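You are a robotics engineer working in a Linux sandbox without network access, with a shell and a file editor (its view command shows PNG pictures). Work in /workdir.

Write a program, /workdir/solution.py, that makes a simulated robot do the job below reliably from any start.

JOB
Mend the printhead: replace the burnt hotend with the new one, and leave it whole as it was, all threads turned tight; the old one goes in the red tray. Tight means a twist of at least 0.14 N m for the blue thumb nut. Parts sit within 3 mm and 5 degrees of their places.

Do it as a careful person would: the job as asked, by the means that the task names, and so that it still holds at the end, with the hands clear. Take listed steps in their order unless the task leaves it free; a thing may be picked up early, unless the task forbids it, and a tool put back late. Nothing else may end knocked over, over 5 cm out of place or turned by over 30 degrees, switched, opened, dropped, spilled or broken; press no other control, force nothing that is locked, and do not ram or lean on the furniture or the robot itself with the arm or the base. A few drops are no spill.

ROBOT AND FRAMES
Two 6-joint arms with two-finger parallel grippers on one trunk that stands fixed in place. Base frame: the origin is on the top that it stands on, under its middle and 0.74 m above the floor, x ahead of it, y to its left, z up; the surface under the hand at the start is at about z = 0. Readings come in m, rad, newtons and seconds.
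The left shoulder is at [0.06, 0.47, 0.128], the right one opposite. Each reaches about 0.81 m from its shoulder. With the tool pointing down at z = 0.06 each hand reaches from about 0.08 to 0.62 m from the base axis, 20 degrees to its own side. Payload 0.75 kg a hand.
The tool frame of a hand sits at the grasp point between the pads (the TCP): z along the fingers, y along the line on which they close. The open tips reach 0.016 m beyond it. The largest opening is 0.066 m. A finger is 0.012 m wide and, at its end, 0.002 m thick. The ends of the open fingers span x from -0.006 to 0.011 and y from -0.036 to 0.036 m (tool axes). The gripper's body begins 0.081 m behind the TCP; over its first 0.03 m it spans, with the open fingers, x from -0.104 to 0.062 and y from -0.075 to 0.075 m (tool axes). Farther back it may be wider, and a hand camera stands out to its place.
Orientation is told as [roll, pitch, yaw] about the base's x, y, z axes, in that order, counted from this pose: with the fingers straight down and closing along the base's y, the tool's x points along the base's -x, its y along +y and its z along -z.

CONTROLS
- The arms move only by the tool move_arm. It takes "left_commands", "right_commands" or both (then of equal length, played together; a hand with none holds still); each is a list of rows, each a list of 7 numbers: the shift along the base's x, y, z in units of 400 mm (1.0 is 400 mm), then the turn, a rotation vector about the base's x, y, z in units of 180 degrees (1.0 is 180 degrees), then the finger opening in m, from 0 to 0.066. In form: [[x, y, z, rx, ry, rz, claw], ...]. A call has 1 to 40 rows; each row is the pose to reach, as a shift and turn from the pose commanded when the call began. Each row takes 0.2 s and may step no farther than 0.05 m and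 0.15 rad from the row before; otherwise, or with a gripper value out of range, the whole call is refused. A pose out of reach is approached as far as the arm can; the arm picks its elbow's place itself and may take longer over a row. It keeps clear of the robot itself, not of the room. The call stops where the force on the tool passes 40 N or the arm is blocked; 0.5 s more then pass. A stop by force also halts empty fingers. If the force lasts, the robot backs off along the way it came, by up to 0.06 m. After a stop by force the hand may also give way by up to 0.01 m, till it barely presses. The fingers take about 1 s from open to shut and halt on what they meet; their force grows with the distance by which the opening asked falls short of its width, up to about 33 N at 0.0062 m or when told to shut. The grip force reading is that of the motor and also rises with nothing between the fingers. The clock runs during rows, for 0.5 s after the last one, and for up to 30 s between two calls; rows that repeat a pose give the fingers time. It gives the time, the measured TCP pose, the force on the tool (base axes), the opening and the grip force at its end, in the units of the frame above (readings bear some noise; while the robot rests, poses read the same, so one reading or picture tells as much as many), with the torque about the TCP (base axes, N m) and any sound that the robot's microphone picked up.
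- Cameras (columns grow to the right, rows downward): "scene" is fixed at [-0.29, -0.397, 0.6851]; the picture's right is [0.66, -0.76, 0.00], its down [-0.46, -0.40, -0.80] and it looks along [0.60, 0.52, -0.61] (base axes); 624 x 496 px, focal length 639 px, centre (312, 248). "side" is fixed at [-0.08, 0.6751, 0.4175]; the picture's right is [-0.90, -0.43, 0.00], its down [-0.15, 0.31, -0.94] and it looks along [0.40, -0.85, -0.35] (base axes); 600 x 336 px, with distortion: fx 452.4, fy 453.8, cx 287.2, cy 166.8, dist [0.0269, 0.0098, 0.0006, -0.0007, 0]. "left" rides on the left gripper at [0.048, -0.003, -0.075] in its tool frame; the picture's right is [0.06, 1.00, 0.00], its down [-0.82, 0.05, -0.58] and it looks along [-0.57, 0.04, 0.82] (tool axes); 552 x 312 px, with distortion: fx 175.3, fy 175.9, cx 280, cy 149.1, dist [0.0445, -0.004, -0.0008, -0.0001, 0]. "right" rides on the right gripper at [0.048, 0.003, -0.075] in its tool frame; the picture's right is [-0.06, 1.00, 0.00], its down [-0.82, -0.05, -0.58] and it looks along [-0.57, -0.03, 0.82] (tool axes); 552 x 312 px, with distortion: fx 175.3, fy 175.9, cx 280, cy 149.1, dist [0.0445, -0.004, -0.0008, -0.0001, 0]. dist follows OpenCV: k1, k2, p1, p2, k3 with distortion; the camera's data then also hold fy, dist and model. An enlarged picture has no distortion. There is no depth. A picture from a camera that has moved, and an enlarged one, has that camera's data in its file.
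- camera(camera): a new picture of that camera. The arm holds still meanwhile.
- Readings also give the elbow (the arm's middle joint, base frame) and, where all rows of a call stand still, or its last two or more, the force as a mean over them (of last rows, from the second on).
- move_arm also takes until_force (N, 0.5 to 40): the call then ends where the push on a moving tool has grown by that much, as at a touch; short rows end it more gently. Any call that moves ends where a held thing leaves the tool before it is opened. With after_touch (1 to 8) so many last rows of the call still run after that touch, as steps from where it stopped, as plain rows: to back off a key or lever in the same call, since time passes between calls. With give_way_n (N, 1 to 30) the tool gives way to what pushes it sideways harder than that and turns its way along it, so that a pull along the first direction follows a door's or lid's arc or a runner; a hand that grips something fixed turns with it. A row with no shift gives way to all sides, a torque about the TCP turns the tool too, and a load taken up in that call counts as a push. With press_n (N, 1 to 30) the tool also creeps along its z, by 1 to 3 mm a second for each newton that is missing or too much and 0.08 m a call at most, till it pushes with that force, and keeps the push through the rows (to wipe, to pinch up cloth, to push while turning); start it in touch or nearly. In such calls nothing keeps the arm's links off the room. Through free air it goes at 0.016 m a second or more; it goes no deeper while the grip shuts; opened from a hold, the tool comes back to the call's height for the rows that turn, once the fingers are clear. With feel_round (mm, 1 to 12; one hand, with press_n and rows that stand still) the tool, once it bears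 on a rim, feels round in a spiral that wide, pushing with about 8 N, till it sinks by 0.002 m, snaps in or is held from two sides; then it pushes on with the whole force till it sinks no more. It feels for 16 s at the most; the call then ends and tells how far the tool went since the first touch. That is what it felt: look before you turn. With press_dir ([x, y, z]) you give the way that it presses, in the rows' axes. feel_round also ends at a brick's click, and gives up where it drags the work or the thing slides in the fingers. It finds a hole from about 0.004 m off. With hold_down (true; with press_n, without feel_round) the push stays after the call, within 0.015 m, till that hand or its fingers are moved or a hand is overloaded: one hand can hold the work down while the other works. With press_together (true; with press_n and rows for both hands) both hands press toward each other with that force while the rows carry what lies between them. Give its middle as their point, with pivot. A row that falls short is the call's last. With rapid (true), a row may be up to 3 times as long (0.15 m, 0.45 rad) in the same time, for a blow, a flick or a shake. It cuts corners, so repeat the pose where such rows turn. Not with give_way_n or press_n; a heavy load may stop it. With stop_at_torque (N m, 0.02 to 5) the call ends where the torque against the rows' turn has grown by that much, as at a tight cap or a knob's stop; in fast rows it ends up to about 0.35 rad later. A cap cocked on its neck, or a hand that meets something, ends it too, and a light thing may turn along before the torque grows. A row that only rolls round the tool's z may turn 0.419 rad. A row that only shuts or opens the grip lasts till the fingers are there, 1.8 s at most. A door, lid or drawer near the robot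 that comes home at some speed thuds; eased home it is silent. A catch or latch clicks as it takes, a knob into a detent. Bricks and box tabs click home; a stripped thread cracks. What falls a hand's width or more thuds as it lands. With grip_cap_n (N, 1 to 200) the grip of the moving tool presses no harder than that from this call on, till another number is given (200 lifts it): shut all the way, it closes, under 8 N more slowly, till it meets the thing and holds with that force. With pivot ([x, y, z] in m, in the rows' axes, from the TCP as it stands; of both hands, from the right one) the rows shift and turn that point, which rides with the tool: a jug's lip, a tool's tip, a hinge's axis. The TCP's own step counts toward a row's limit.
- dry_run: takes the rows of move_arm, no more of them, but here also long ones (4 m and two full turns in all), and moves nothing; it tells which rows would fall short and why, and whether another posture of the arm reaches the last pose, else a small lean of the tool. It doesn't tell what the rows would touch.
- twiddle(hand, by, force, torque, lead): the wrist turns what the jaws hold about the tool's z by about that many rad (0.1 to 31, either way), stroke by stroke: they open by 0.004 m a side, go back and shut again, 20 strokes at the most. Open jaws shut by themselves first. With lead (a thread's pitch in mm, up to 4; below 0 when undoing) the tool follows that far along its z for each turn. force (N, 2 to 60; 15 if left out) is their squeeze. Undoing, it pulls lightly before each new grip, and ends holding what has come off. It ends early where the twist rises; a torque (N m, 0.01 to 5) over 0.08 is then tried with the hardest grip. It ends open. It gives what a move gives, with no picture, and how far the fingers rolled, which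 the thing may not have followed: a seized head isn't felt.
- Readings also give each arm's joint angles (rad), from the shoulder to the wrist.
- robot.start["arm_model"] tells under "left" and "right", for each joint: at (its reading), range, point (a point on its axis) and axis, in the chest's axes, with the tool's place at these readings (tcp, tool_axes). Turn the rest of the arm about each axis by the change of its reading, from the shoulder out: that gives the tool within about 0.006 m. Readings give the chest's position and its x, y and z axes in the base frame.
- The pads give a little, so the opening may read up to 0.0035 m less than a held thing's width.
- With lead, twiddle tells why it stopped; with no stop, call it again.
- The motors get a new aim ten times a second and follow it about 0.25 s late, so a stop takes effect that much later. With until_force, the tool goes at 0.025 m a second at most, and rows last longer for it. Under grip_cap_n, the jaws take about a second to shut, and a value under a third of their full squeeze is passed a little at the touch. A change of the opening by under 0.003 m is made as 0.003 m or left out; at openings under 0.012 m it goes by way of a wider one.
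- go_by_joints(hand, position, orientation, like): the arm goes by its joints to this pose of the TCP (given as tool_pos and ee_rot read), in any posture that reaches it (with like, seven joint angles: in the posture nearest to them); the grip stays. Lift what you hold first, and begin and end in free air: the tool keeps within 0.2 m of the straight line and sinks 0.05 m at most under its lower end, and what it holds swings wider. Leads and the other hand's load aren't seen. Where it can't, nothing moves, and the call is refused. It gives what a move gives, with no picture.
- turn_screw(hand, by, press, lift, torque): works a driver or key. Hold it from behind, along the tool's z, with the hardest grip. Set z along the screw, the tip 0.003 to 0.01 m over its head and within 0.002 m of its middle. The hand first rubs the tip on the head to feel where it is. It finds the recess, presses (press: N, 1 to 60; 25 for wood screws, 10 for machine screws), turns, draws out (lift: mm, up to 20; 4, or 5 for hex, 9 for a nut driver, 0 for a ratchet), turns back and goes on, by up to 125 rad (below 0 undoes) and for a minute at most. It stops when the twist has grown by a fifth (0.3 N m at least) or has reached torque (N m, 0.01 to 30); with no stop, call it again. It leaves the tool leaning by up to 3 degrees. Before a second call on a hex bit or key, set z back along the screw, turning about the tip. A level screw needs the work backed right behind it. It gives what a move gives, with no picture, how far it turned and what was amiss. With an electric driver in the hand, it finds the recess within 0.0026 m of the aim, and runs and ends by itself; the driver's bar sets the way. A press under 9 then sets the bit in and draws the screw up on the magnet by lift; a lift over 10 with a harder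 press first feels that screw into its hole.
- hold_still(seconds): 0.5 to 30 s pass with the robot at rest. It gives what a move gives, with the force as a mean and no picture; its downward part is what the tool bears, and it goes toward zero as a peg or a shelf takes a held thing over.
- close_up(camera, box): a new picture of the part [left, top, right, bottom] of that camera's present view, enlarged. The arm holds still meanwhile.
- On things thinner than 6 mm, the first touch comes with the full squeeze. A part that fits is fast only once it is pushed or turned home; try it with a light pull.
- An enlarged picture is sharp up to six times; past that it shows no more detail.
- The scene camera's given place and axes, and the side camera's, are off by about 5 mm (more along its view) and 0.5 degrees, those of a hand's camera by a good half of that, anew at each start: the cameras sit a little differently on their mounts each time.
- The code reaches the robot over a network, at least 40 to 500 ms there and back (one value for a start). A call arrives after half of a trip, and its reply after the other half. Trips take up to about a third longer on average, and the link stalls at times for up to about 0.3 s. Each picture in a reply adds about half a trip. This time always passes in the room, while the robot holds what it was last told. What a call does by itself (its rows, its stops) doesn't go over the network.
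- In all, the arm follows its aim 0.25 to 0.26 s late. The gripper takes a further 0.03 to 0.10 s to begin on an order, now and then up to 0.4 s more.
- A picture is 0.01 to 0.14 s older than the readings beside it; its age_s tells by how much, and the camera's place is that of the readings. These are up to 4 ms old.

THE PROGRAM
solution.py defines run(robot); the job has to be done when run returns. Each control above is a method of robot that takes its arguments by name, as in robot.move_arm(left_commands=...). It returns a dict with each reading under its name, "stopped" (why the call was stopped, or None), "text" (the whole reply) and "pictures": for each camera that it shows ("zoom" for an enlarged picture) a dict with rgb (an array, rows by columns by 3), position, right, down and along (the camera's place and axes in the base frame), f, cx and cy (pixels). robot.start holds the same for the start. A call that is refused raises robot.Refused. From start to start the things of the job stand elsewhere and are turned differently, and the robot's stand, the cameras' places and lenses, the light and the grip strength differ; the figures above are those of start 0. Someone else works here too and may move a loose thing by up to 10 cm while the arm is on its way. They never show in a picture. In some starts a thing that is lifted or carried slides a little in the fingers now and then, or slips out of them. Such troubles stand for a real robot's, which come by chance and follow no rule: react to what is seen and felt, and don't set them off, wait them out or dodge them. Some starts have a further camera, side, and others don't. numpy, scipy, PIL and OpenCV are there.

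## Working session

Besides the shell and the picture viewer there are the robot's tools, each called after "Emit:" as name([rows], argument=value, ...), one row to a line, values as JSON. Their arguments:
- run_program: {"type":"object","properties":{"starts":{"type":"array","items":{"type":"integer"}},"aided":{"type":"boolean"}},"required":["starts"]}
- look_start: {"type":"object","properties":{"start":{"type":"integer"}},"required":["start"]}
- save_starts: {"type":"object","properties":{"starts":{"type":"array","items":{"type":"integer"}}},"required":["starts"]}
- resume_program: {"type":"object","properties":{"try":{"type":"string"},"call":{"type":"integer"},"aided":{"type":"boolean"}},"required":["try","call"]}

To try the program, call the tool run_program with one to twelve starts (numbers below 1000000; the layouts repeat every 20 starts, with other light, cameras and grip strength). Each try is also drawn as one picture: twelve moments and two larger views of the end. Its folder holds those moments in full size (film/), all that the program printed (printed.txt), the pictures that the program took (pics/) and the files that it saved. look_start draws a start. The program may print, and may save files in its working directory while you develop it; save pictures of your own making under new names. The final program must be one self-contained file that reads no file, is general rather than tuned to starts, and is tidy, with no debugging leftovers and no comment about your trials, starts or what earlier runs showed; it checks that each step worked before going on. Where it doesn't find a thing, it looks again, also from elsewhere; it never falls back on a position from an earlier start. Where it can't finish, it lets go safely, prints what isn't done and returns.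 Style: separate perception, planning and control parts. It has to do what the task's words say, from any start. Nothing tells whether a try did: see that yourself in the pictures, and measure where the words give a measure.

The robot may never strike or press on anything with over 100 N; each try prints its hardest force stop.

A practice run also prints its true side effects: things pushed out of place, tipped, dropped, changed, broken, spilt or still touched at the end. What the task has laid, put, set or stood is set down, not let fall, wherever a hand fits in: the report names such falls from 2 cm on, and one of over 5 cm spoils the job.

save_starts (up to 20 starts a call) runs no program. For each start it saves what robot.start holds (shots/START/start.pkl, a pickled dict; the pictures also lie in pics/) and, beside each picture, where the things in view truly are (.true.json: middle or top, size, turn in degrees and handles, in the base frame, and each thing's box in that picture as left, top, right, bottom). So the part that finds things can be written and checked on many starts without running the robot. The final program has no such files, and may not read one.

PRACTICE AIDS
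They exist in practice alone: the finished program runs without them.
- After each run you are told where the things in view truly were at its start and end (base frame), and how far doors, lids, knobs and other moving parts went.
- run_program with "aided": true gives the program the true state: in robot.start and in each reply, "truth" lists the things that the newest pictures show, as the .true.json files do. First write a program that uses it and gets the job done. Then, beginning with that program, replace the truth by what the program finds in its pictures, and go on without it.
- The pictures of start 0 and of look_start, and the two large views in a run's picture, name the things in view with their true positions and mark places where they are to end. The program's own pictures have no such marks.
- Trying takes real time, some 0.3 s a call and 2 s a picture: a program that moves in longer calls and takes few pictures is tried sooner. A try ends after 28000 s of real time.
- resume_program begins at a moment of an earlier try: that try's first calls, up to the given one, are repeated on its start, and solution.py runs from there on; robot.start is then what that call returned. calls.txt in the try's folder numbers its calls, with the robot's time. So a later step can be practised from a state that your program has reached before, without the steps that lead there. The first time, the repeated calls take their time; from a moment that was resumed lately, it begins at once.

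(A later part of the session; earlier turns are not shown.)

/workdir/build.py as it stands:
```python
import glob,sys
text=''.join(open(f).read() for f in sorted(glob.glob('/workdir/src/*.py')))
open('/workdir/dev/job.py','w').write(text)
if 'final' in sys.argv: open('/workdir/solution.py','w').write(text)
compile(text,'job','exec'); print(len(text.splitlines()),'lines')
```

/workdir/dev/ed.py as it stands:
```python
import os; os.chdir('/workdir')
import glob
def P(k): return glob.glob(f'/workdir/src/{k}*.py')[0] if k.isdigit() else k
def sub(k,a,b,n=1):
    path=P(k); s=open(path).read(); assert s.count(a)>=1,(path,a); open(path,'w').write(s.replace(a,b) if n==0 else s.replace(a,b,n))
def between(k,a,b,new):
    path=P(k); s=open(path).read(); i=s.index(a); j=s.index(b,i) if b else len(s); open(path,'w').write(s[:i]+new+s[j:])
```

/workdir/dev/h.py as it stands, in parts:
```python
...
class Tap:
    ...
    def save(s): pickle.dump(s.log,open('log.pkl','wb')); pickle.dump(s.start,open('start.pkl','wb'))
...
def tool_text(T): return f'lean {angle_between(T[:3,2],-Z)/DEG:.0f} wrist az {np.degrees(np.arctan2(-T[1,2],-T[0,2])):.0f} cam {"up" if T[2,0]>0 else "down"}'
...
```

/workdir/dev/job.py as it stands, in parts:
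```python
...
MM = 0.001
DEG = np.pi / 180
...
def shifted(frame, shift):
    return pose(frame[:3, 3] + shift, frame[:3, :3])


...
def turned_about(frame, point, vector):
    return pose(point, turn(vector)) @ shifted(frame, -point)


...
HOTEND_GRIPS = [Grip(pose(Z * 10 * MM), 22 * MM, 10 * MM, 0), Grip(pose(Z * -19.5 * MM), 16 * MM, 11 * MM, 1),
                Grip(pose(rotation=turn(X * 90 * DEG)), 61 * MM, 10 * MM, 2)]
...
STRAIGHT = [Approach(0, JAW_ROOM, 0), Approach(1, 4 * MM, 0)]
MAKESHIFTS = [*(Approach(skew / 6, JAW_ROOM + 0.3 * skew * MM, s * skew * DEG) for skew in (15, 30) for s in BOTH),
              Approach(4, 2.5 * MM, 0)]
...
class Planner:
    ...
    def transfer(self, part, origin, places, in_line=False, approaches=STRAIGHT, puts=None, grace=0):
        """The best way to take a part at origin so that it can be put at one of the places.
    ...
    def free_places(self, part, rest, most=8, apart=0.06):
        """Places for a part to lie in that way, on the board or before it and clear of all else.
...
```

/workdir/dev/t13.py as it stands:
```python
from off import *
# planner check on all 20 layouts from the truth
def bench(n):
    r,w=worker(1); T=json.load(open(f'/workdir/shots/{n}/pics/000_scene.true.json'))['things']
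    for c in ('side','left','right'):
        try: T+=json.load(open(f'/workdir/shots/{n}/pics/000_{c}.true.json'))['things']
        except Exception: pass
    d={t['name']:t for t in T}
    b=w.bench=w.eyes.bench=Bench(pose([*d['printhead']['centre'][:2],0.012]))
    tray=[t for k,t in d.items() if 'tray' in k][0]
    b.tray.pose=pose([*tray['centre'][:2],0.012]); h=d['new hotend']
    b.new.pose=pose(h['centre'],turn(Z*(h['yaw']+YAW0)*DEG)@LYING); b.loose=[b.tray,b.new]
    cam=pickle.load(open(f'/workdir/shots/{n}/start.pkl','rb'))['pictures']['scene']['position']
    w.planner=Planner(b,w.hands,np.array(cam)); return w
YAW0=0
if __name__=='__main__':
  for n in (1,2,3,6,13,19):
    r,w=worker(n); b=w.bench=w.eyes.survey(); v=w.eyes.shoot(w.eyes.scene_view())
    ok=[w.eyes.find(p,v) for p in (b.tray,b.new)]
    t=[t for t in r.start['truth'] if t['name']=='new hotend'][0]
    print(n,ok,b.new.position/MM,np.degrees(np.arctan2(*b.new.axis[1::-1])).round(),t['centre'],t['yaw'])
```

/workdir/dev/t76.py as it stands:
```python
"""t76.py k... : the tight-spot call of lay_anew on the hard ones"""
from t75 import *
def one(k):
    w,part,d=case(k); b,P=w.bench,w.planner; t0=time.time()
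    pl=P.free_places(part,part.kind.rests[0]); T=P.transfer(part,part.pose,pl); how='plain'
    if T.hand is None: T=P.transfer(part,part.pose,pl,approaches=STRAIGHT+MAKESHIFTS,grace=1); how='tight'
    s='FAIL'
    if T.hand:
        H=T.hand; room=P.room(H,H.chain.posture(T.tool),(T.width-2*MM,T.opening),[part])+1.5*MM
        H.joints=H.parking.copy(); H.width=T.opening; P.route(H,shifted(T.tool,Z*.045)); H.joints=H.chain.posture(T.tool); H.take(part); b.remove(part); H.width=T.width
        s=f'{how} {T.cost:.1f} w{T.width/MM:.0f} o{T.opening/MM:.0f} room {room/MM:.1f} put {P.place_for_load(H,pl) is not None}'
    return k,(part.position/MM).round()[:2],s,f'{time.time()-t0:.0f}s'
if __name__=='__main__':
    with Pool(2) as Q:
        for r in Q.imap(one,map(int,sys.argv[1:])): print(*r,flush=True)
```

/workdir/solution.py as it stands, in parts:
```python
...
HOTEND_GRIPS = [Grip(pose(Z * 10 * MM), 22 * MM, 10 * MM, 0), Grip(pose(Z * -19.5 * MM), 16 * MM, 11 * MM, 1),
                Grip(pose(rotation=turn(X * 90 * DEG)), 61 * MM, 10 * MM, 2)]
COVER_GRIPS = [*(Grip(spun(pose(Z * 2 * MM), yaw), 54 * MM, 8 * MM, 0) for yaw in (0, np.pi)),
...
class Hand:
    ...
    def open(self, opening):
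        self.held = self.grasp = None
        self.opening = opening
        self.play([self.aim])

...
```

```bash
cd /workdir/dev; export OMP_NUM_THREADS=1 OPENBLAS_NUM_THREADS=1; cat t75.py | head -30
cat > t89.py <<'E'
from t13 import *
import t13
from multiprocessing import Pool
def one(a):
    k,dx,dy,dyaw,cost=a
    HOTEND_GRIPS[2]=HOTEND_GRIPS[2]._replace(cost=cost)
    t13.YAW0=90 if k in (13,19) else -90; w=bench(k); b,P=w.bench,w.planner; part=b.new; t0=time.time()
    part.pose=shifted(turned_about(part.pose,part.position,Z*dyaw*DEG),np.array([dx,dy,0])*MM)
    pl=P.free_places(part,part.kind.rests[0]); T=P.transfer(part,part.pose,pl); how='plain'
    if T.hand is None: T=P.transfer(part,part.pose,pl,approaches=STRAIGHT+MAKESHIFTS,grace=1); how='tight'
    return f'{a} '+(f'{how} {T.cost:.1f} w{T.width/MM:.0f} o{T.opening/MM:.0f} {h.tool_text(T.tool)}' if T.hand else 'FAIL')+f' {time.time()-t0:.0f}s'
import h
if __name__=='__main__':
    A=[(k,0,0,0,2) for k in range(20)]+[(13,dx,dy,dyaw,c) for dx,dy,dyaw in ((0,0,0),(5,0,0),(-5,0,0),(0,6,3),(0,-6,-3)) for c in (2,12)]
    with Pool(2) as Q:
        for r in Q.imap(one,A): print(r,flush=True)
E
timeout 500 python3 t89.py
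```

```text
"""t75.py k... : best room for the hard ones, by grip"""
from t71 import *
def case(k):
    if k==311:
        w,part,d=setup(11,'new'); part.pose=part.resting(turn(Z*259*DEG)@LYING,np.array([.124,.157,0])); return w,part,d
    return setup(-k,'new') if k<0 else hard(k)
def one(k):
    w,part,d=case(k)
    b,P=w.bench,w.planner; out=[f'== {k} {(part.position/MM).round()[:2]} yaw {np.degrees(np.arctan2(*part.axis[1::-1])):.0f}']
    base=list(part.kind.grips[:2]); stem=Grip(pose(Z*24*MM),12*MM,12*MM,6); end=Grip(pose(rotation=ON_ITS_FLANK),61*MM,10*MM,0)
    part.kind=part.kind._replace(grips=[*base,stem,end]); part.__dict__.pop('holds',None); rows={}
    for H in w.hands:
     for hold in part.holds:
      for ap in [Approach(0,2.5*MM,0)]+(ASKEW if hold.grip is not end else []):
        for fr in part.alike(turned_about(part.pose,(part.pose@hold.grip.frame)[:3,3],Z*ap.skew)):
            tool=fr@inverse(hold.pose)
            if P._awkwardness(H,tool,1)==np.inf or P.strain(H,tool,1)==np.inf: continue
            j=H.chain.posture(tool)
            f,g,fo,_,pe=H.shape(j,(hold.grip.width-.002,opening_for(hold.grip.width,ap.room))); things=[x for x in b.bodies if x is not part]
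            near=min(things,key=lambda x:gap([f],[x]))
            a,c,t=gap([f],things)/MM,gap([g,fo],things)/MM,gap([f,g,fo],[b.trunk,pe])/MM
            rows.setdefault(hold.grip.width,[]).append((min(a-1.5,c-8,t-22),f'{H.side} w{hold.grip.width/MM:.0f} lean {np.degrees(np.arccos(-tool[2,2])):.0f} room {ap.room/MM:.1f} skew {ap.skew/DEG:.0f} f {a:.1f} {near.name} g {c:.0f} trunk {t:.0f}'))
    for v in rows.values(): out.append('   %.1f %s'%max(v))
    return '\n'.join(out)
if __name__=='__main__':
    with Pool(2) as Q:
        for r in Q.imap(one,map(int,sys.argv[1:])): print(r,flush=True)
(0, 0, 0, 0, 2) plain 3.2 w22 o36 lean 0 wrist az 171 cam down 8s
(1, 0, 0, 0, 2) plain 5.3 w22 o36 lean 10 wrist az -151 cam up 5s
(2, 0, 0, 0, 2) plain 4.5 w22 o36 lean 10 wrist az -73 cam up 4s
(3, 0, 0, 0, 2) plain 4.7 w16 o30 lean 5 wrist az 31 cam down 4s
(4, 0, 0, 0, 2) plain 3.6 w22 o36 lean 5 wrist az 83 cam up 7s
(5, 0, 0, 0, 2) plain 13.4 w16 o24 lean 50 wrist az 44 cam down 4s
(6, 0, 0, 0, 2) plain 5.5 w22 o36 lean 20 wrist az 172 cam up 5s
(7, 0, 0, 0, 2) plain 6.1 w22 o30 lean 20 wrist az -40 cam up 4s
(8, 0, 0, 0, 2) plain 3.0 w22 o36 lean 0 wrist az 95 cam down 7s
(9, 0, 0, 0, 2) plain 3.0 w22 o36 lean 5 wrist az 32 cam up 7s
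(10, 0, 0, 0, 2) plain 4.4 w22 o36 lean 0 wrist az -128 cam down 6s
(11, 0, 0, 0, 2) plain 7.6 w22 o36 lean 30 wrist az -1 cam down 3s
(12, 0, 0, 0, 2) plain 3.1 w22 o36 lean 5 wrist az -6 cam up 6s
(13, 0, 0, 0, 2) tight 11.0 w61 o66 lean 30 wrist az -10 cam up 5s
(14, 0, 0, 0, 2) plain 6.4 w16 o30 lean 15 wrist az -130 cam up 5s
(15, 0, 0, 0, 2) plain 3.9 w16 o30 lean 5 wrist az -77 cam up 5s
(16, 0, 0, 0, 2) plain 4.0 w22 o36 lean 0 wrist az -17 cam down 6s
(17, 0, 0, 0, 2) plain 3.6 w22 o36 lean 15 wrist az -12 cam up 6s
(18, 0, 0, 0, 2) tight 6.7 w22 o45 lean 5 wrist az 61 cam up 10s
(19, 0, 0, 0, 2) tight 11.0 w22 o45 lean 30 wrist az -39 cam down 7s
(13, 0, 0, 0, 2) tight 11.0 w61 o66 lean 30 wrist az -10 cam up 5s
(13, 0, 0, 0, 12) tight 13.1 w22 o54 lean 35 wrist az 50 cam down 4s
(13, 5, 0, 0, 2) tight 12.2 w61 o66 lean 30 wrist az -10 cam up 5s
(13, 5, 0, 0, 12) tight 12.9 w22 o54 lean 35 wrist az 50 cam down 5s
(13, -5, 0, 0, 2) tight 13.4 w22 o54 lean 35 wrist az 50 cam down 5s
(13, -5, 0, 0, 12) tight 13.4 w22 o54 lean 35 wrist az 50 cam down 4s
(13, 0, 6, 3, 2) tight 11.9 w61 o66 lean 30 wrist az -7 cam up 5s
(13, 0, 6, 3, 12) tight 21.9 w61 o66 lean 30 wrist az -7 cam up 5s
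(13, 0, -6, -3, 2) tight 13.0 w22 o54 lean 35 wrist az 47 cam down 5s
(13, 0, -6, -3, 12) tight 13.0 w22 o54 lean 35 wrist az 47 cam down 5s
```

```bash
cd /workdir/dev; export OMP_NUM_THREADS=1 OPENBLAS_NUM_THREADS=1
python3 - <<'E'
from ed import *
sub('30','61 * MM, 10 * MM, 2)]','61 * MM, 10 * MM, 12)]')
E
cd ..; python3 build.py final; cp solution.py dev/final_046.py; rm -rf src_046; cp -r src src_046; diff dev/final_045.py solution.py; cd dev; timeout 200 python3 t76.py 311 -13 -18 -19
```

```text
2134 lines
398c398
<                 Grip(pose(rotation=turn(X * 90 * DEG)), 61 * MM, 10 * MM, 2)]
---
>                 Grip(pose(rotation=turn(X * 90 * DEG)), 61 * MM, 10 * MM, 12)]
311 [124. 157.] tight 13.5 w22 o27 room -1.4 put True 9s
-13 [ 17. 274.] tight 8.0 w22 o36 room -0.2 put True 6s
-18 [300. 193.] plain 4.1 w22 o36 room 4.1 put True 8s
-19 [ 10. 136.] FAIL 6s
```

Emit:
run_program(starts=[333,353,340,341,342,343,344,345,346,347,348,349])

```text
start 333: the program ran to its end; ended at 1358 s after 837 calls; force stops 0; side effects: none; picture: runs/046_start333/film.png
truly, at the start (base frame, m): new hotend middle [0.028, 0.231, 0.011], turned -10.0 degrees; orange fan cover middle [0.235, 0.02, 0.087], turned -90.0 degrees; blue thumb nut middle [0.235, 0.058, 0.108], turned -90.0 degrees; blue thumb nut middle [0.235, -0.018, 0.108], turned -90.0 degrees; burnt hotend middle [0.235, 0.02, 0.074], turned -90.0 degrees; head scrap top [0.22, -0.185, 0.016], turned -90.0 degrees; printhead middle [0.235, 0.02, 0.06], turned -90.0 degrees; printhead kit board middle [0.25, 0.02, 0.019], turned -90.0 degrees; leaflet middle [0.53, 0.011, 0.133], turned -95.0 degrees; red tray middle [0.22, -0.185, 0.024], turned -90.0 degrees; blue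 cloth middle [0.264, 0.465, 0.023], its own corners [[0.187, 0.489, 0.001], [0.194, 0.376, 0.007], [0.341, 0.499, 0.001], [0.248, 0.526, 0.018]], 21% lying open
truly, at the end (base frame, m): new hotend middle [0.235, 0.02, 0.074], turned 139.0 degrees; orange fan cover middle [0.235, 0.021, 0.087], turned -90.0 degrees; blue thumb nut middle [0.235, 0.058, 0.108], turned 104.0 degrees; blue thumb nut middle [0.235, -0.018, 0.108], turned 103.0 degrees; burnt hotend middle [0.22, -0.191, 0.027], turned -90.0 degrees; head scrap top [0.22, -0.185, 0.016], turned -90.0 degrees; blue cloth middle [0.264, 0.465, 0.023], its own corners [[0.187, 0.489, 0.001], [0.194, 0.376, 0.007], [0.341, 0.499, 0.001], [0.248, 0.526, 0.018]], 21% lying open; leaflet middle [0.544, -0.9, 0.333], turned -90.0 degrees; red tray middle [0.22, -0.185, 0.024], turned -90.0 degrees
Trouble: the fan cover is not where it was expected.
The hotend is replaced, the cover is on and both nuts are tight.

start 353: the program ran to its end; ended at 1141 s after 805 calls; force stops 0; side effects: none; picture: runs/046_start353/film.png
truly, at the start (base frame, m): new hotend middle [0.028, 0.231, 0.011], turned -10.0 degrees; orange fan cover middle [0.235, 0.02, 0.087], turned -90.0 degrees; blue thumb nut middle [0.235, 0.058, 0.108], turned -90.0 degrees; blue thumb nut middle [0.235, -0.018, 0.108], turned -90.0 degrees; burnt hotend middle [0.235, 0.02, 0.074], turned -90.0 degrees; head scrap top [0.22, -0.185, 0.016], turned -90.0 degrees; printhead middle [0.235, 0.02, 0.06], turned -90.0 degrees; leaflet middle [0.53, 0.011, 0.133], turned -95.0 degrees; red tray middle [0.22, -0.185, 0.024], turned -90.0 degrees; printhead kit board middle [0.25, 0.02, 0.019], turned -90.0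 degrees; blue cloth middle [0.264, 0.465, 0.023], its own corners [[0.187, 0.488, 0.001], [0.194, 0.376, 0.007], [0.341, 0.499, 0.001], [0.248, 0.526, 0.018]], 21% lying open
truly, at the end (base frame, m): new hotend middle [0.235, 0.019, 0.074], turned 87.0 degrees; orange fan cover middle [0.235, 0.019, 0.087], turned -90.0 degrees; blue thumb nut middle [0.235, 0.057, 0.108], turned 117.0 degrees; blue thumb nut middle [0.235, -0.019, 0.108], turned -124.0 degrees; burnt hotend middle [0.22, -0.185, 0.027], turned -90.0 degrees; head scrap top [0.22, -0.185, 0.016], turned -90.0 degrees; blue cloth middle [0.264, 0.465, 0.023], its own corners [[0.187, 0.488, 0.001], [0.194, 0.376, 0.007], [0.341, 0.499, 0.001], [0.248, 0.526, 0.018]], 21% lying open; leaflet middle [0.544, -0.9, 0.333], turned -90.0 degrees; red tray middle [0.22, -0.185, 0.024], turned -90.0 degrees
Trouble: the thumb nut is not where it was expected.
The hotend is replaced, the cover is on and both nuts are tight.

start 340: the program ran to its end; ended at 1000 s after 838 calls; force stops 0; side effects: none; picture: runs/046_start340/film.png
truly, at the start (base frame, m): new hotend middle [0.201, 0.133, 0.023], turned 171.0 degrees; orange fan cover middle [0.285, 0.02, 0.087], turned -90.0 degrees; blue thumb nut middle [0.285, 0.058, 0.108], turned -90.0 degrees; blue thumb nut middle [0.285, -0.018, 0.108], turned -90.0 degrees; burnt hotend middle [0.285, 0.02, 0.074], turned -90.0 degrees; head scrap top [0.27, -0.185, 0.016], turned -90.0 degrees; red tray middle [0.27, -0.185, 0.024], turned -90.0 degrees; printhead middle [0.285, 0.02, 0.06], turned -90.0 degrees; printhead kit board middle [0.3, 0.02, 0.019], turned -90.0 degrees; leaflet middle [0.583, -0.059, 0.133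], turned -101.0 degrees; blue cloth middle [0.314, 0.465, 0.023], its own corners [[0.237, 0.488, 0.001], [0.244, 0.376, 0.007], [0.391, 0.499, 0.001], [0.298, 0.526, 0.018]], 21% lying open
truly, at the end (base frame, m): new hotend middle [0.285, 0.019, 0.074], turned 14.0 degrees; orange fan cover middle [0.285, 0.019, 0.087], turned -90.0 degrees; blue thumb nut middle [0.285, 0.057, 0.108], turned 91.0 degrees; blue thumb nut middle [0.285, -0.019, 0.108], turned 101.0 degrees; burnt hotend middle [0.269, -0.179, 0.027], turned 90.0 degrees; head scrap top [0.27, -0.185, 0.016], turned -90.0 degrees; blue cloth middle [0.314, 0.465, 0.023], its own corners [[0.237, 0.488, 0.001], [0.244, 0.376, 0.007], [0.391, 0.499, 0.001], [0.298, 0.526, 0.018]], 21% lying open; leaflet middle [0.594, -0.9, 0.333], turned -90.0 degrees; red tray middle [0.27, -0.185, 0.024], turned -90.0 degrees
The hotend is replaced, the cover is on and both nuts are tight.

start 341: the program ran to its end; ended at 1243 s after 842 calls; force stops 0; side effects: none; picture: runs/046_start341/film.png
truly, at the start (base frame, m): new hotend middle [0.272, -0.044, 0.023], turned 119.0 degrees; orange fan cover middle [0.285, 0.07, 0.087], turned -90.0 degrees; blue thumb nut middle [0.285, 0.108, 0.108], turned -90.0 degrees; blue thumb nut middle [0.285, 0.032, 0.108], turned -90.0 degrees; burnt hotend middle [0.285, 0.07, 0.074], turned -90.0 degrees; head scrap top [0.27, -0.135, 0.016], turned -90.0 degrees; printhead middle [0.285, 0.07, 0.06], turned -90.0 degrees; printhead kit board middle [0.3, 0.07, 0.019], turned -90.0 degrees; red tray middle [0.27, -0.135, 0.024], turned -90.0 degrees; leaflet middle [0.596, -0.014, 0.133], turned -87.0 degrees; blue cloth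 middle [0.314, 0.515, 0.023], its own corners [[0.237, 0.538, 0.001], [0.244, 0.426, 0.007], [0.391, 0.549, 0.001], [0.298, 0.576, 0.018]], 21% lying open
truly, at the end (base frame, m): new hotend middle [0.285, 0.07, 0.074], turned 158.0 degrees; orange fan cover middle [0.285, 0.07, 0.087], turned -90.0 degrees; blue thumb nut middle [0.285, 0.108, 0.108], turned -46.0 degrees; blue thumb nut middle [0.285, 0.032, 0.108], turned 85.0 degrees; burnt hotend middle [0.277, -0.134, 0.027], turned -1.0 degrees; head scrap top [0.27, -0.135, 0.016], turned -90.0 degrees; blue cloth middle [0.314, 0.515, 0.023], its own corners [[0.237, 0.538, 0.001], [0.244, 0.426, 0.007], [0.391, 0.549, 0.001], [0.298, 0.576, 0.018]], 21% lying open; leaflet middle [0.594, -0.85, 0.333], turned -90.0 degrees
The hotend is replaced, the cover is on and both nuts are tight.

start 342: the program ran to its end; ended at 916 s after 808 calls; force stops 0; side effects: none; picture: runs/046_start342/film.png
truly, at the start (base frame, m): new hotend middle [0.207, -0.023, 0.025], turned 17.0 degrees; orange fan cover middle [0.235, 0.07, 0.087], turned -90.0 degrees; blue thumb nut middle [0.235, 0.108, 0.108], turned -90.0 degrees; blue thumb nut middle [0.235, 0.032, 0.108], turned -90.0 degrees; burnt hotend middle [0.235, 0.07, 0.074], turned -90.0 degrees; head scrap top [0.22, -0.135, 0.016], turned -90.0 degrees; printhead middle [0.235, 0.07, 0.06], turned -90.0 degrees; red tray middle [0.22, -0.135, 0.024], turned -90.0 degrees; leaflet middle [0.52, 0.005, 0.133], turned -77.0 degrees; printhead kit board middle [0.25, 0.07, 0.019], turned -90.0 degrees; blue cloth middle [0.264, 0.515, 0.023], its own corners [[0.187, 0.539, 0.001], [0.194, 0.426, 0.007], [0.341,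 0.549, 0.001], [0.248, 0.576, 0.018]], 21% lying open
truly, at the end (base frame, m): new hotend middle [0.235, 0.069, 0.074], turned 11.0 degrees; orange fan cover middle [0.235, 0.069, 0.087], turned -90.0 degrees; blue thumb nut middle [0.235, 0.108, 0.108], turned -105.0 degrees; blue thumb nut middle [0.235, 0.032, 0.108], turned 102.0 degrees; burnt hotend middle [0.219, -0.128, 0.027], turned 90.0 degrees; head scrap top [0.22, -0.135, 0.016], turned -90.0 degrees; blue cloth middle [0.264, 0.515, 0.023], its own corners [[0.187, 0.539, 0.001], [0.194, 0.426, 0.007], [0.341, 0.549, 0.001], [0.248, 0.576, 0.018]], 21% lying open; leaflet middle [0.544, -0.85, 0.333], turned -90.0 degrees
The hotend is replaced, the cover is on and both nuts are tight.

start 343: the program ran to its end; ended at 1035 s after 839 calls; force stops 0; side effects: none; picture: runs/046_start343/film.png
truly, at the start (base frame, m): new hotend middle [0.18, 0.147, 0.023], turned 121.0 degrees; orange fan cover middle [0.235, -0.03, 0.087], turned -90.0 degrees; blue thumb nut middle [0.235, 0.008, 0.108], turned -90.0 degrees; blue thumb nut middle [0.235, -0.068, 0.108], turned -90.0 degrees; burnt hotend middle [0.235, -0.03, 0.074], turned -90.0 degrees; head scrap top [0.22, -0.235, 0.016], turned -90.0 degrees; printhead middle [0.235, -0.03, 0.06], turned -90.0 degrees; red tray middle [0.22, -0.235, 0.024], turned -90.0 degrees; printhead kit board middle [0.25, -0.03, 0.019], turned -90.0 degrees; leaflet middle [0.506, 0.024, 0.133], turned -88.0 degrees; blue cloth middle [0.264, 0.415, 0.023], its own corners [[0.187, 0.439, 0.001], [0.194, 0.326, 0.007], [0.341, 0.449, 0.001], [0.248, 0.476, 0.018]], 21% lying open
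truly, at the end (base frame, m): new hotend middle [0.236, -0.029, 0.074], turned 12.0 degrees; orange fan cover middle [0.236, -0.028, 0.087], turned -90.0 degrees; blue thumb nut middle [0.236, 0.009, 0.108], turned -77.0 degrees; blue thumb nut middle [0.236, -0.067, 0.108], turned 135.0 degrees; burnt hotend middle [0.22, -0.237, 0.027], turned -120.0 degrees; head scrap top [0.222, -0.233, 0.016], turned -90.0 degrees; blue cloth middle [0.264, 0.415, 0.023], its own corners [[0.187, 0.439, 0.001], [0.194, 0.326, 0.007], [0.341, 0.449, 0.001], [0.248, 0.476, 0.018]], 21% lying open; red tray middle [0.222, -0.233, 0.024], turned -90.0 degrees; leaflet middle [0.544, -0.95, 0.333], turned -90.0 degrees
Trouble: the thumb nut is not where it was expected.
The hotend is replaced, the cover is on and both nuts are tight.

start 344: the program ran to its end; ended at 963 s after 806 calls; force stops 0; side effects: none; picture: runs/046_start344/film.png
truly, at the start (base frame, m): new hotend middle [0.22, 0.076, 0.023], turned -7.0 degrees; orange fan cover middle [0.285, -0.03, 0.087], turned -90.0 degrees; blue thumb nut middle [0.285, 0.008, 0.108], turned -90.0 degrees; blue thumb nut middle [0.285, -0.068, 0.108], turned -90.0 degrees; burnt hotend middle [0.285, -0.03, 0.074], turned -90.0 degrees; head scrap top [0.27, -0.235, 0.016], turned -90.0 degrees; red tray middle [0.27, -0.235, 0.024], turned -90.0 degrees; printhead middle [0.285, -0.03, 0.06], turned -90.0 degrees; printhead kit board middle [0.3, -0.03, 0.019], turned -90.0 degrees; leaflet middle [0.574, -0.145, 0.133], turned -88.0 degrees; blue cloth middle [0.314, 0.415, 0.023], its own corners [[0.237, 0.438, 0.001], [0.244, 0.326, 0.007], [0.391, 0.449, 0.001], [0.298, 0.476,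 0.018]], 21% lying open
truly, at the end (base frame, m): new hotend middle [0.286, -0.03, 0.074], turned -1.0 degrees; orange fan cover middle [0.286, -0.03, 0.087], turned -90.0 degrees; blue thumb nut middle [0.286, 0.008, 0.108], turned 73.0 degrees; blue thumb nut middle [0.285, -0.068, 0.108], turned -109.0 degrees; burnt hotend middle [0.277, -0.234, 0.027], turned -2.0 degrees; head scrap top [0.27, -0.235, 0.016], turned -90.0 degrees; blue cloth middle [0.314, 0.415, 0.023], its own corners [[0.237, 0.438, 0.001], [0.244, 0.326, 0.007], [0.391, 0.449, 0.001], [0.298, 0.476, 0.018]], 21% lying open; red tray middle [0.27, -0.235, 0.024], turned -90.0 degrees
Trouble: the thumb nut is not where it was expected.
The hotend is replaced, the cover is on and both nuts are tight.

start 345: the program ran to its end; ended at 1026 s after 848 calls; force stops 0; side effects: none; picture: runs/046_start345/film.png
truly, at the start (base frame, m): new hotend middle [0.221, 0.197, 0.023], turned -46.0 degrees; orange fan cover middle [0.235, 0.07, 0.087], turned -90.0 degrees; blue thumb nut middle [0.235, 0.108, 0.108], turned -90.0 degrees; blue thumb nut middle [0.235, 0.032, 0.108], turned -90.0 degrees; burnt hotend middle [0.235, 0.07, 0.074], turned -90.0 degrees; head scrap top [0.22, -0.135, 0.016], turned -90.0 degrees; printhead middle [0.235, 0.07, 0.06], turned -90.0 degrees; red tray middle [0.22, -0.135, 0.024], turned -90.0 degrees; printhead kit board middle [0.25, 0.07, 0.019], turned -90.0 degrees; leaflet middle [0.515, 0.052, 0.133], turned -99.0 degrees; blue cloth middle [0.264, 0.515, 0.023], its own corners [[0.187, 0.539, 0.001], [0.194, 0.426, 0.007], [0.341, 0.549, 0.001], [0.248, 0.576, 0.018]], 21% lying open
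truly, at the end (base frame, m): new hotend middle [0.236, 0.07, 0.074], turned -12.0 degrees; orange fan cover middle [0.236, 0.07, 0.087], turned -90.0 degrees; blue thumb nut middle [0.235, 0.108, 0.108], turned -68.0 degrees; blue thumb nut middle [0.235, 0.032, 0.108], turned 98.0 degrees; burnt hotend middle [0.22, -0.143, 0.027], turned -89.0 degrees; head scrap top [0.22, -0.135, 0.016], turned -90.0 degrees; blue cloth middle [0.264, 0.515, 0.023], its own corners [[0.187, 0.539, 0.001], [0.194, 0.426, 0.007], [0.341, 0.549, 0.001], [0.248, 0.576, 0.018]], 21% lying open; leaflet middle [0.544, -0.85, 0.333], turned -90.0 degrees
The hotend is replaced, the cover is on and both nuts are tight.

start 346: the program ran to its end; ended at 1288 s after 835 calls; force stops 0; side effects: none; picture: runs/046_start346/film.png
truly, at the start (base frame, m): new hotend middle [0.24, 0.217, 0.025], turned -98.0 degrees; orange fan cover middle [0.285, 0.02, 0.087], turned -90.0 degrees; blue thumb nut middle [0.285, 0.058, 0.108], turned -90.0 degrees; blue thumb nut middle [0.285, -0.018, 0.108], turned -90.0 degrees; burnt hotend middle [0.285, 0.02, 0.074], turned -90.0 degrees; head scrap top [0.27, -0.185, 0.016], turned -90.0 degrees; red tray middle [0.27, -0.185, 0.024], turned -90.0 degrees; printhead middle [0.285, 0.02, 0.06], turned -90.0 degrees; printhead kit board middle [0.3, 0.02, 0.019], turned -90.0 degrees; leaflet middle [0.576, -0.108, 0.133], turned -99.0 degrees; blue cloth middle [0.314, 0.465, 0.023], its own corners [[0.237, 0.488, 0.001], [0.244, 0.376, 0.007], [0.391, 0.499, 0.001], [0.298, 0.526, 0.018]], 21% lying open
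truly, at the end (base frame, m): new hotend middle [0.285, 0.019, 0.074], turned -14.0 degrees; orange fan cover middle [0.285, 0.02, 0.087], turned -91.0 degrees; blue thumb nut middle [0.285, 0.058, 0.108], turned 109.0 degrees; blue thumb nut middle [0.285, -0.018, 0.108], turned 125.0 degrees; burnt hotend middle [0.264, -0.183, 0.027], turned 178.0 degrees; head scrap top [0.27, -0.185, 0.016], turned -90.0 degrees; blue cloth middle [0.314, 0.465, 0.023], its own corners [[0.237, 0.488, 0.001], [0.244, 0.376, 0.007], [0.391, 0.499, 0.001], [0.298, 0.526, 0.018]], 21% lying open; leaflet middle [0.594, -0.9, 0.333], turned -90.0 degrees
The hotend is replaced, the cover is on and both nuts are tight.

start 347: the program ran to its end; ended at 943 s after 790 calls; force stops 0; side effects: none; picture: runs/046_start347/film.png
truly, at the start (base frame, m): new hotend middle [0.219, -0.046, 0.023], turned -130.0 degrees; orange fan cover middle [0.235, 0.07, 0.087], turned -90.0 degrees; blue thumb nut middle [0.235, 0.108, 0.108], turned -90.0 degrees; blue thumb nut middle [0.235, 0.032, 0.108], turned -90.0 degrees; burnt hotend middle [0.235, 0.07, 0.074], turned -90.0 degrees; head scrap top [0.22, -0.135, 0.016], turned -90.0 degrees; leaflet middle [0.528, 0.123, 0.133], turned -82.0 degrees; red tray middle [0.22, -0.135, 0.024], turned -90.0 degrees; printhead middle [0.235, 0.07, 0.06], turned -90.0 degrees; printhead kit board middle [0.25, 0.07, 0.019], turned -90.0 degrees; blue cloth middle [0.264, 0.515, 0.023], its own corners [[0.187, 0.538, 0.001], [0.194, 0.426, 0.007], [0.341, 0.549, 0.001], [0.248, 0.576, 0.018]], 21% lying open
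truly, at the end (base frame, m): new hotend middle [0.235, 0.07, 0.074], turned 17.0 degrees; orange fan cover middle [0.235, 0.07, 0.087], turned -90.0 degrees; blue thumb nut middle [0.235, 0.108, 0.108], turned 102.0 degrees; blue thumb nut middle [0.235, 0.032, 0.108], turned 118.0 degrees; burnt hotend middle [0.219, -0.128, 0.027], turned 90.0 degrees; head scrap top [0.22, -0.135, 0.016], turned -90.0 degrees; blue cloth middle [0.264, 0.515, 0.023], its own corners [[0.187, 0.538, 0.001], [0.194, 0.426, 0.007], [0.341, 0.549, 0.001], [0.248, 0.576, 0.018]], 21% lying open; leaflet middle [0.544, -0.85, 0.333], turned -90.0 degrees
The hotend is replaced, the cover is on and both nuts are tight.

start 348: the program ran to its end; ended at 1445 s after 864 calls; force stops 0; side effects: none; picture: runs/046_start348/film.png
truly, at the start (base frame, m): new hotend middle [0.207, 0.157, 0.023], turned 95.0 degrees; orange fan cover middle [0.285, -0.03, 0.087], turned -90.0 degrees; blue thumb nut middle [0.285, 0.008, 0.108], turned -90.0 degrees; blue thumb nut middle [0.285, -0.068, 0.108], turned -90.0 degrees; burnt hotend middle [0.285, -0.03, 0.074], turned -90.0 degrees; head scrap top [0.27, -0.235, 0.016], turned -90.0 degrees; red tray middle [0.27, -0.235, 0.024], turned -90.0 degrees; printhead middle [0.285, -0.03, 0.06], turned -90.0 degrees; printhead kit board middle [0.3, -0.03, 0.019], turned -90.0 degrees; leaflet middle [0.581, -0.029, 0.133], turned -83.0 degrees; blue cloth middle [0.314, 0.415, 0.023], its own corners [[0.237, 0.438, 0.001], [0.244, 0.326, 0.007], [0.391, 0.449, 0.001], [0.298, 0.476, 0.018]], 21% lying open
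truly, at the end (base frame, m): new hotend middle [0.285, -0.03, 0.074], turned -7.0 degrees; orange fan cover middle [0.285, -0.03, 0.087], turned -91.0 degrees; blue thumb nut middle [0.285, 0.008, 0.108], turned -124.0 degrees; blue thumb nut middle [0.285, -0.068, 0.108], turned 97.0 degrees; burnt hotend middle [0.266, -0.234, 0.027], turned 180.0 degrees; head scrap top [0.27, -0.235, 0.016], turned -90.0 degrees; blue cloth middle [0.314, 0.415, 0.023], its own corners [[0.237, 0.438, 0.001], [0.244, 0.326, 0.007], [0.391, 0.449, 0.001], [0.298, 0.476, 0.018]], 21% lying open; red tray middle [0.27, -0.235, 0.024], turned -90.0 degrees
The hotend is replaced, the cover is on and both nuts are tight.

start 349: the program ran to its end; ended at 1116 s after 759 calls; force stops 0; side effects: none; picture: runs/046_start349/film.png
truly, at the start (base frame, m): new hotend middle [0.146, 0.18, 0.023], turned 122.0 degrees; orange fan cover middle [0.235, 0.07, 0.087], turned -90.0 degrees; blue thumb nut middle [0.235, 0.108, 0.108], turned -90.0 degrees; blue thumb nut middle [0.235, 0.032, 0.108], turned -90.0 degrees; burnt hotend middle [0.235, 0.07, 0.074], turned -90.0 degrees; head scrap top [0.22, -0.135, 0.016], turned -90.0 degrees; printhead middle [0.235, 0.07, 0.06], turned -90.0 degrees; printhead kit board middle [0.25, 0.07, 0.019], turned -90.0 degrees; red tray middle [0.22, -0.135, 0.024], turned -90.0 degrees; leaflet middle [0.525, 0.011, 0.133], turned -86.0 degrees; blue cloth middle [0.264, 0.515, 0.023], its own corners [[0.187, 0.538, 0.001], [0.194, 0.426, 0.007], [0.341, 0.549, 0.001], [0.248, 0.576, 0.018]], 21% lying open
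truly, at the end (base frame, m): new hotend middle [0.236, 0.07, 0.074], turned 27.0 degrees; orange fan cover middle [0.236, 0.07, 0.087], turned -91.0 degrees; blue thumb nut middle [0.235, 0.108, 0.108], turned 97.0 degrees; blue thumb nut middle [0.235, 0.032, 0.108], turned -66.0 degrees; burnt hotend middle [0.219, -0.142, 0.027], turned -90.0 degrees; head scrap top [0.22, -0.135, 0.016], turned -90.0 degrees; blue cloth middle [0.264, 0.515, 0.023], its own corners [[0.187, 0.538, 0.001], [0.194, 0.426, 0.007], [0.341, 0.549, 0.001], [0.248, 0.576, 0.018]], 21% lying open; leaflet middle [0.544, -0.85, 0.333], turned -90.0 degrees
The hotend is replaced, the cover is on and both nuts are tight.
```

```bash
cd /workdir
python3 - <<'E'
from PIL import Image,ImageDraw
import glob
S=[333,353,*range(340,350)]; W=Image.new('RGB',(4*480,3*382)); d=ImageDraw.Draw(W)
for i,s in enumerate(S):
    im=Image.open(sorted(glob.glob(f'/workdir/runs/046_start{s}/film/*.png'))[-1]).convert('RGB'); im.thumbnail((478,380)); W.paste(im,(480*(i%4),382*(i//4))); d.text((480*(i%4)+4,382*(i//4)+4),str(s),fill=(255,255,0))
W.save('/workdir/view/end046.jpg',quality=90)
E
cmp solution.py dev/final_046.py && cmp solution.py runs/046_start349/solution.py && echo "solution.py is the file that was run"
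grep -n "^import\|^from" solution.py; grep -n -i "open(\|pickle\|truth\|sys\.\|/workdir\|TODO\|debug\|trial\|imwrite" solution.py; grep -n "print(" solution.py; awk 'length>120' solution.py | wc -l
```

```text
solution.py is the file that was run
8:import contextlib
9:import functools
10:import itertools
11:from collections import namedtuple
13:import cv2
14:import numpy as np
15:from scipy.spatial import ConvexHull
16:from scipy.spatial.transform import Rotation
666:        """How well the outline fits if the camera is in truth turned by each of the turns."""
1628:    def open(self, opening):
1789:            hand.open(opening)
1865:        hand.open(opening_for(hand.width))
1976:            hand.open(opening_for(NUT_GRIP.width))
2007:                hand.open(opening_for(NUT_GRIP.width))
2026:            hand.open(opening_for(NUT_GRIP.width))
2050:            hand.open(opening_for(hand.width))
2118:            print(f"Trouble: {trouble}.")
2128:        print("The hotend is replaced, the cover is on and both nuts are tight.")
2130:        print("Nothing is done: the printhead was not found.")
2134:        print("Not done:", "; ".join(left) or "the last check")
0
```

View /workdir/view/end046.jpg

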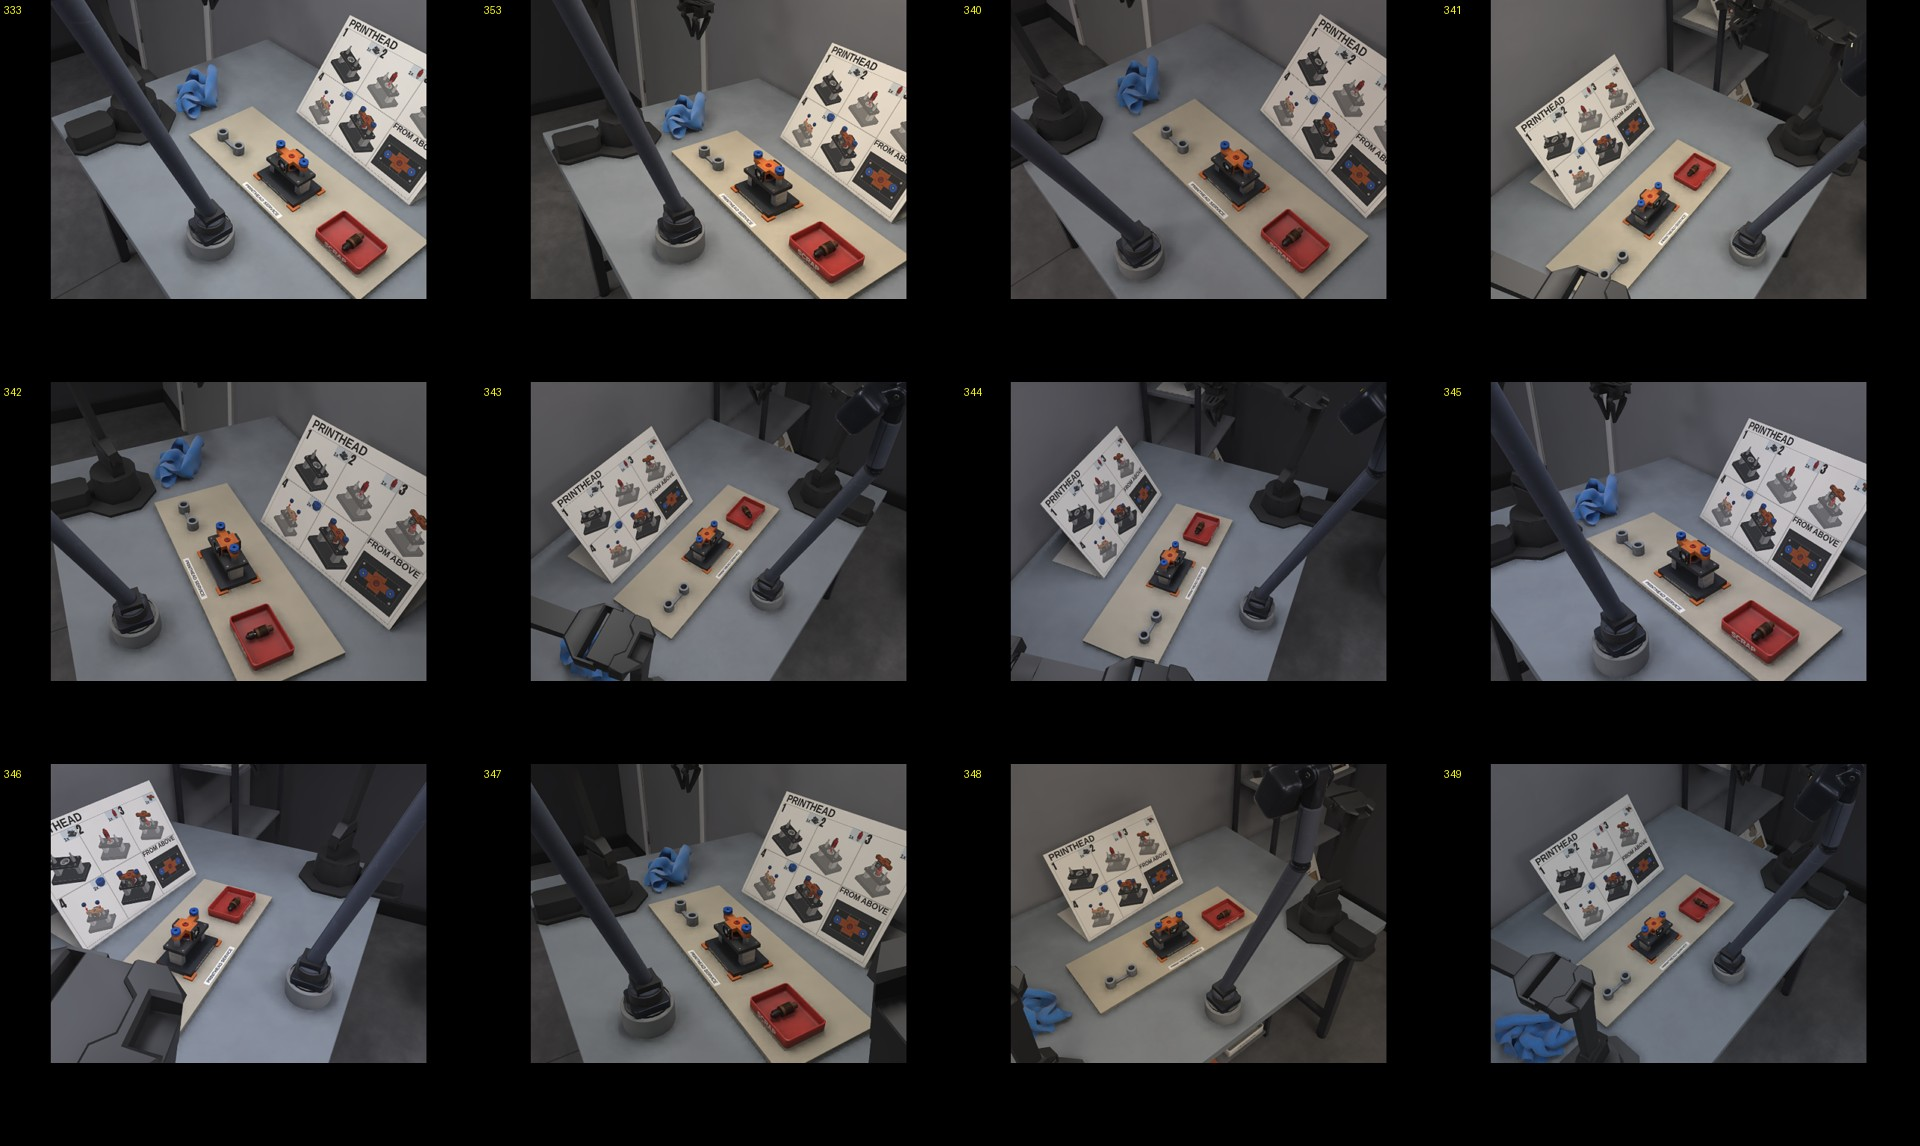

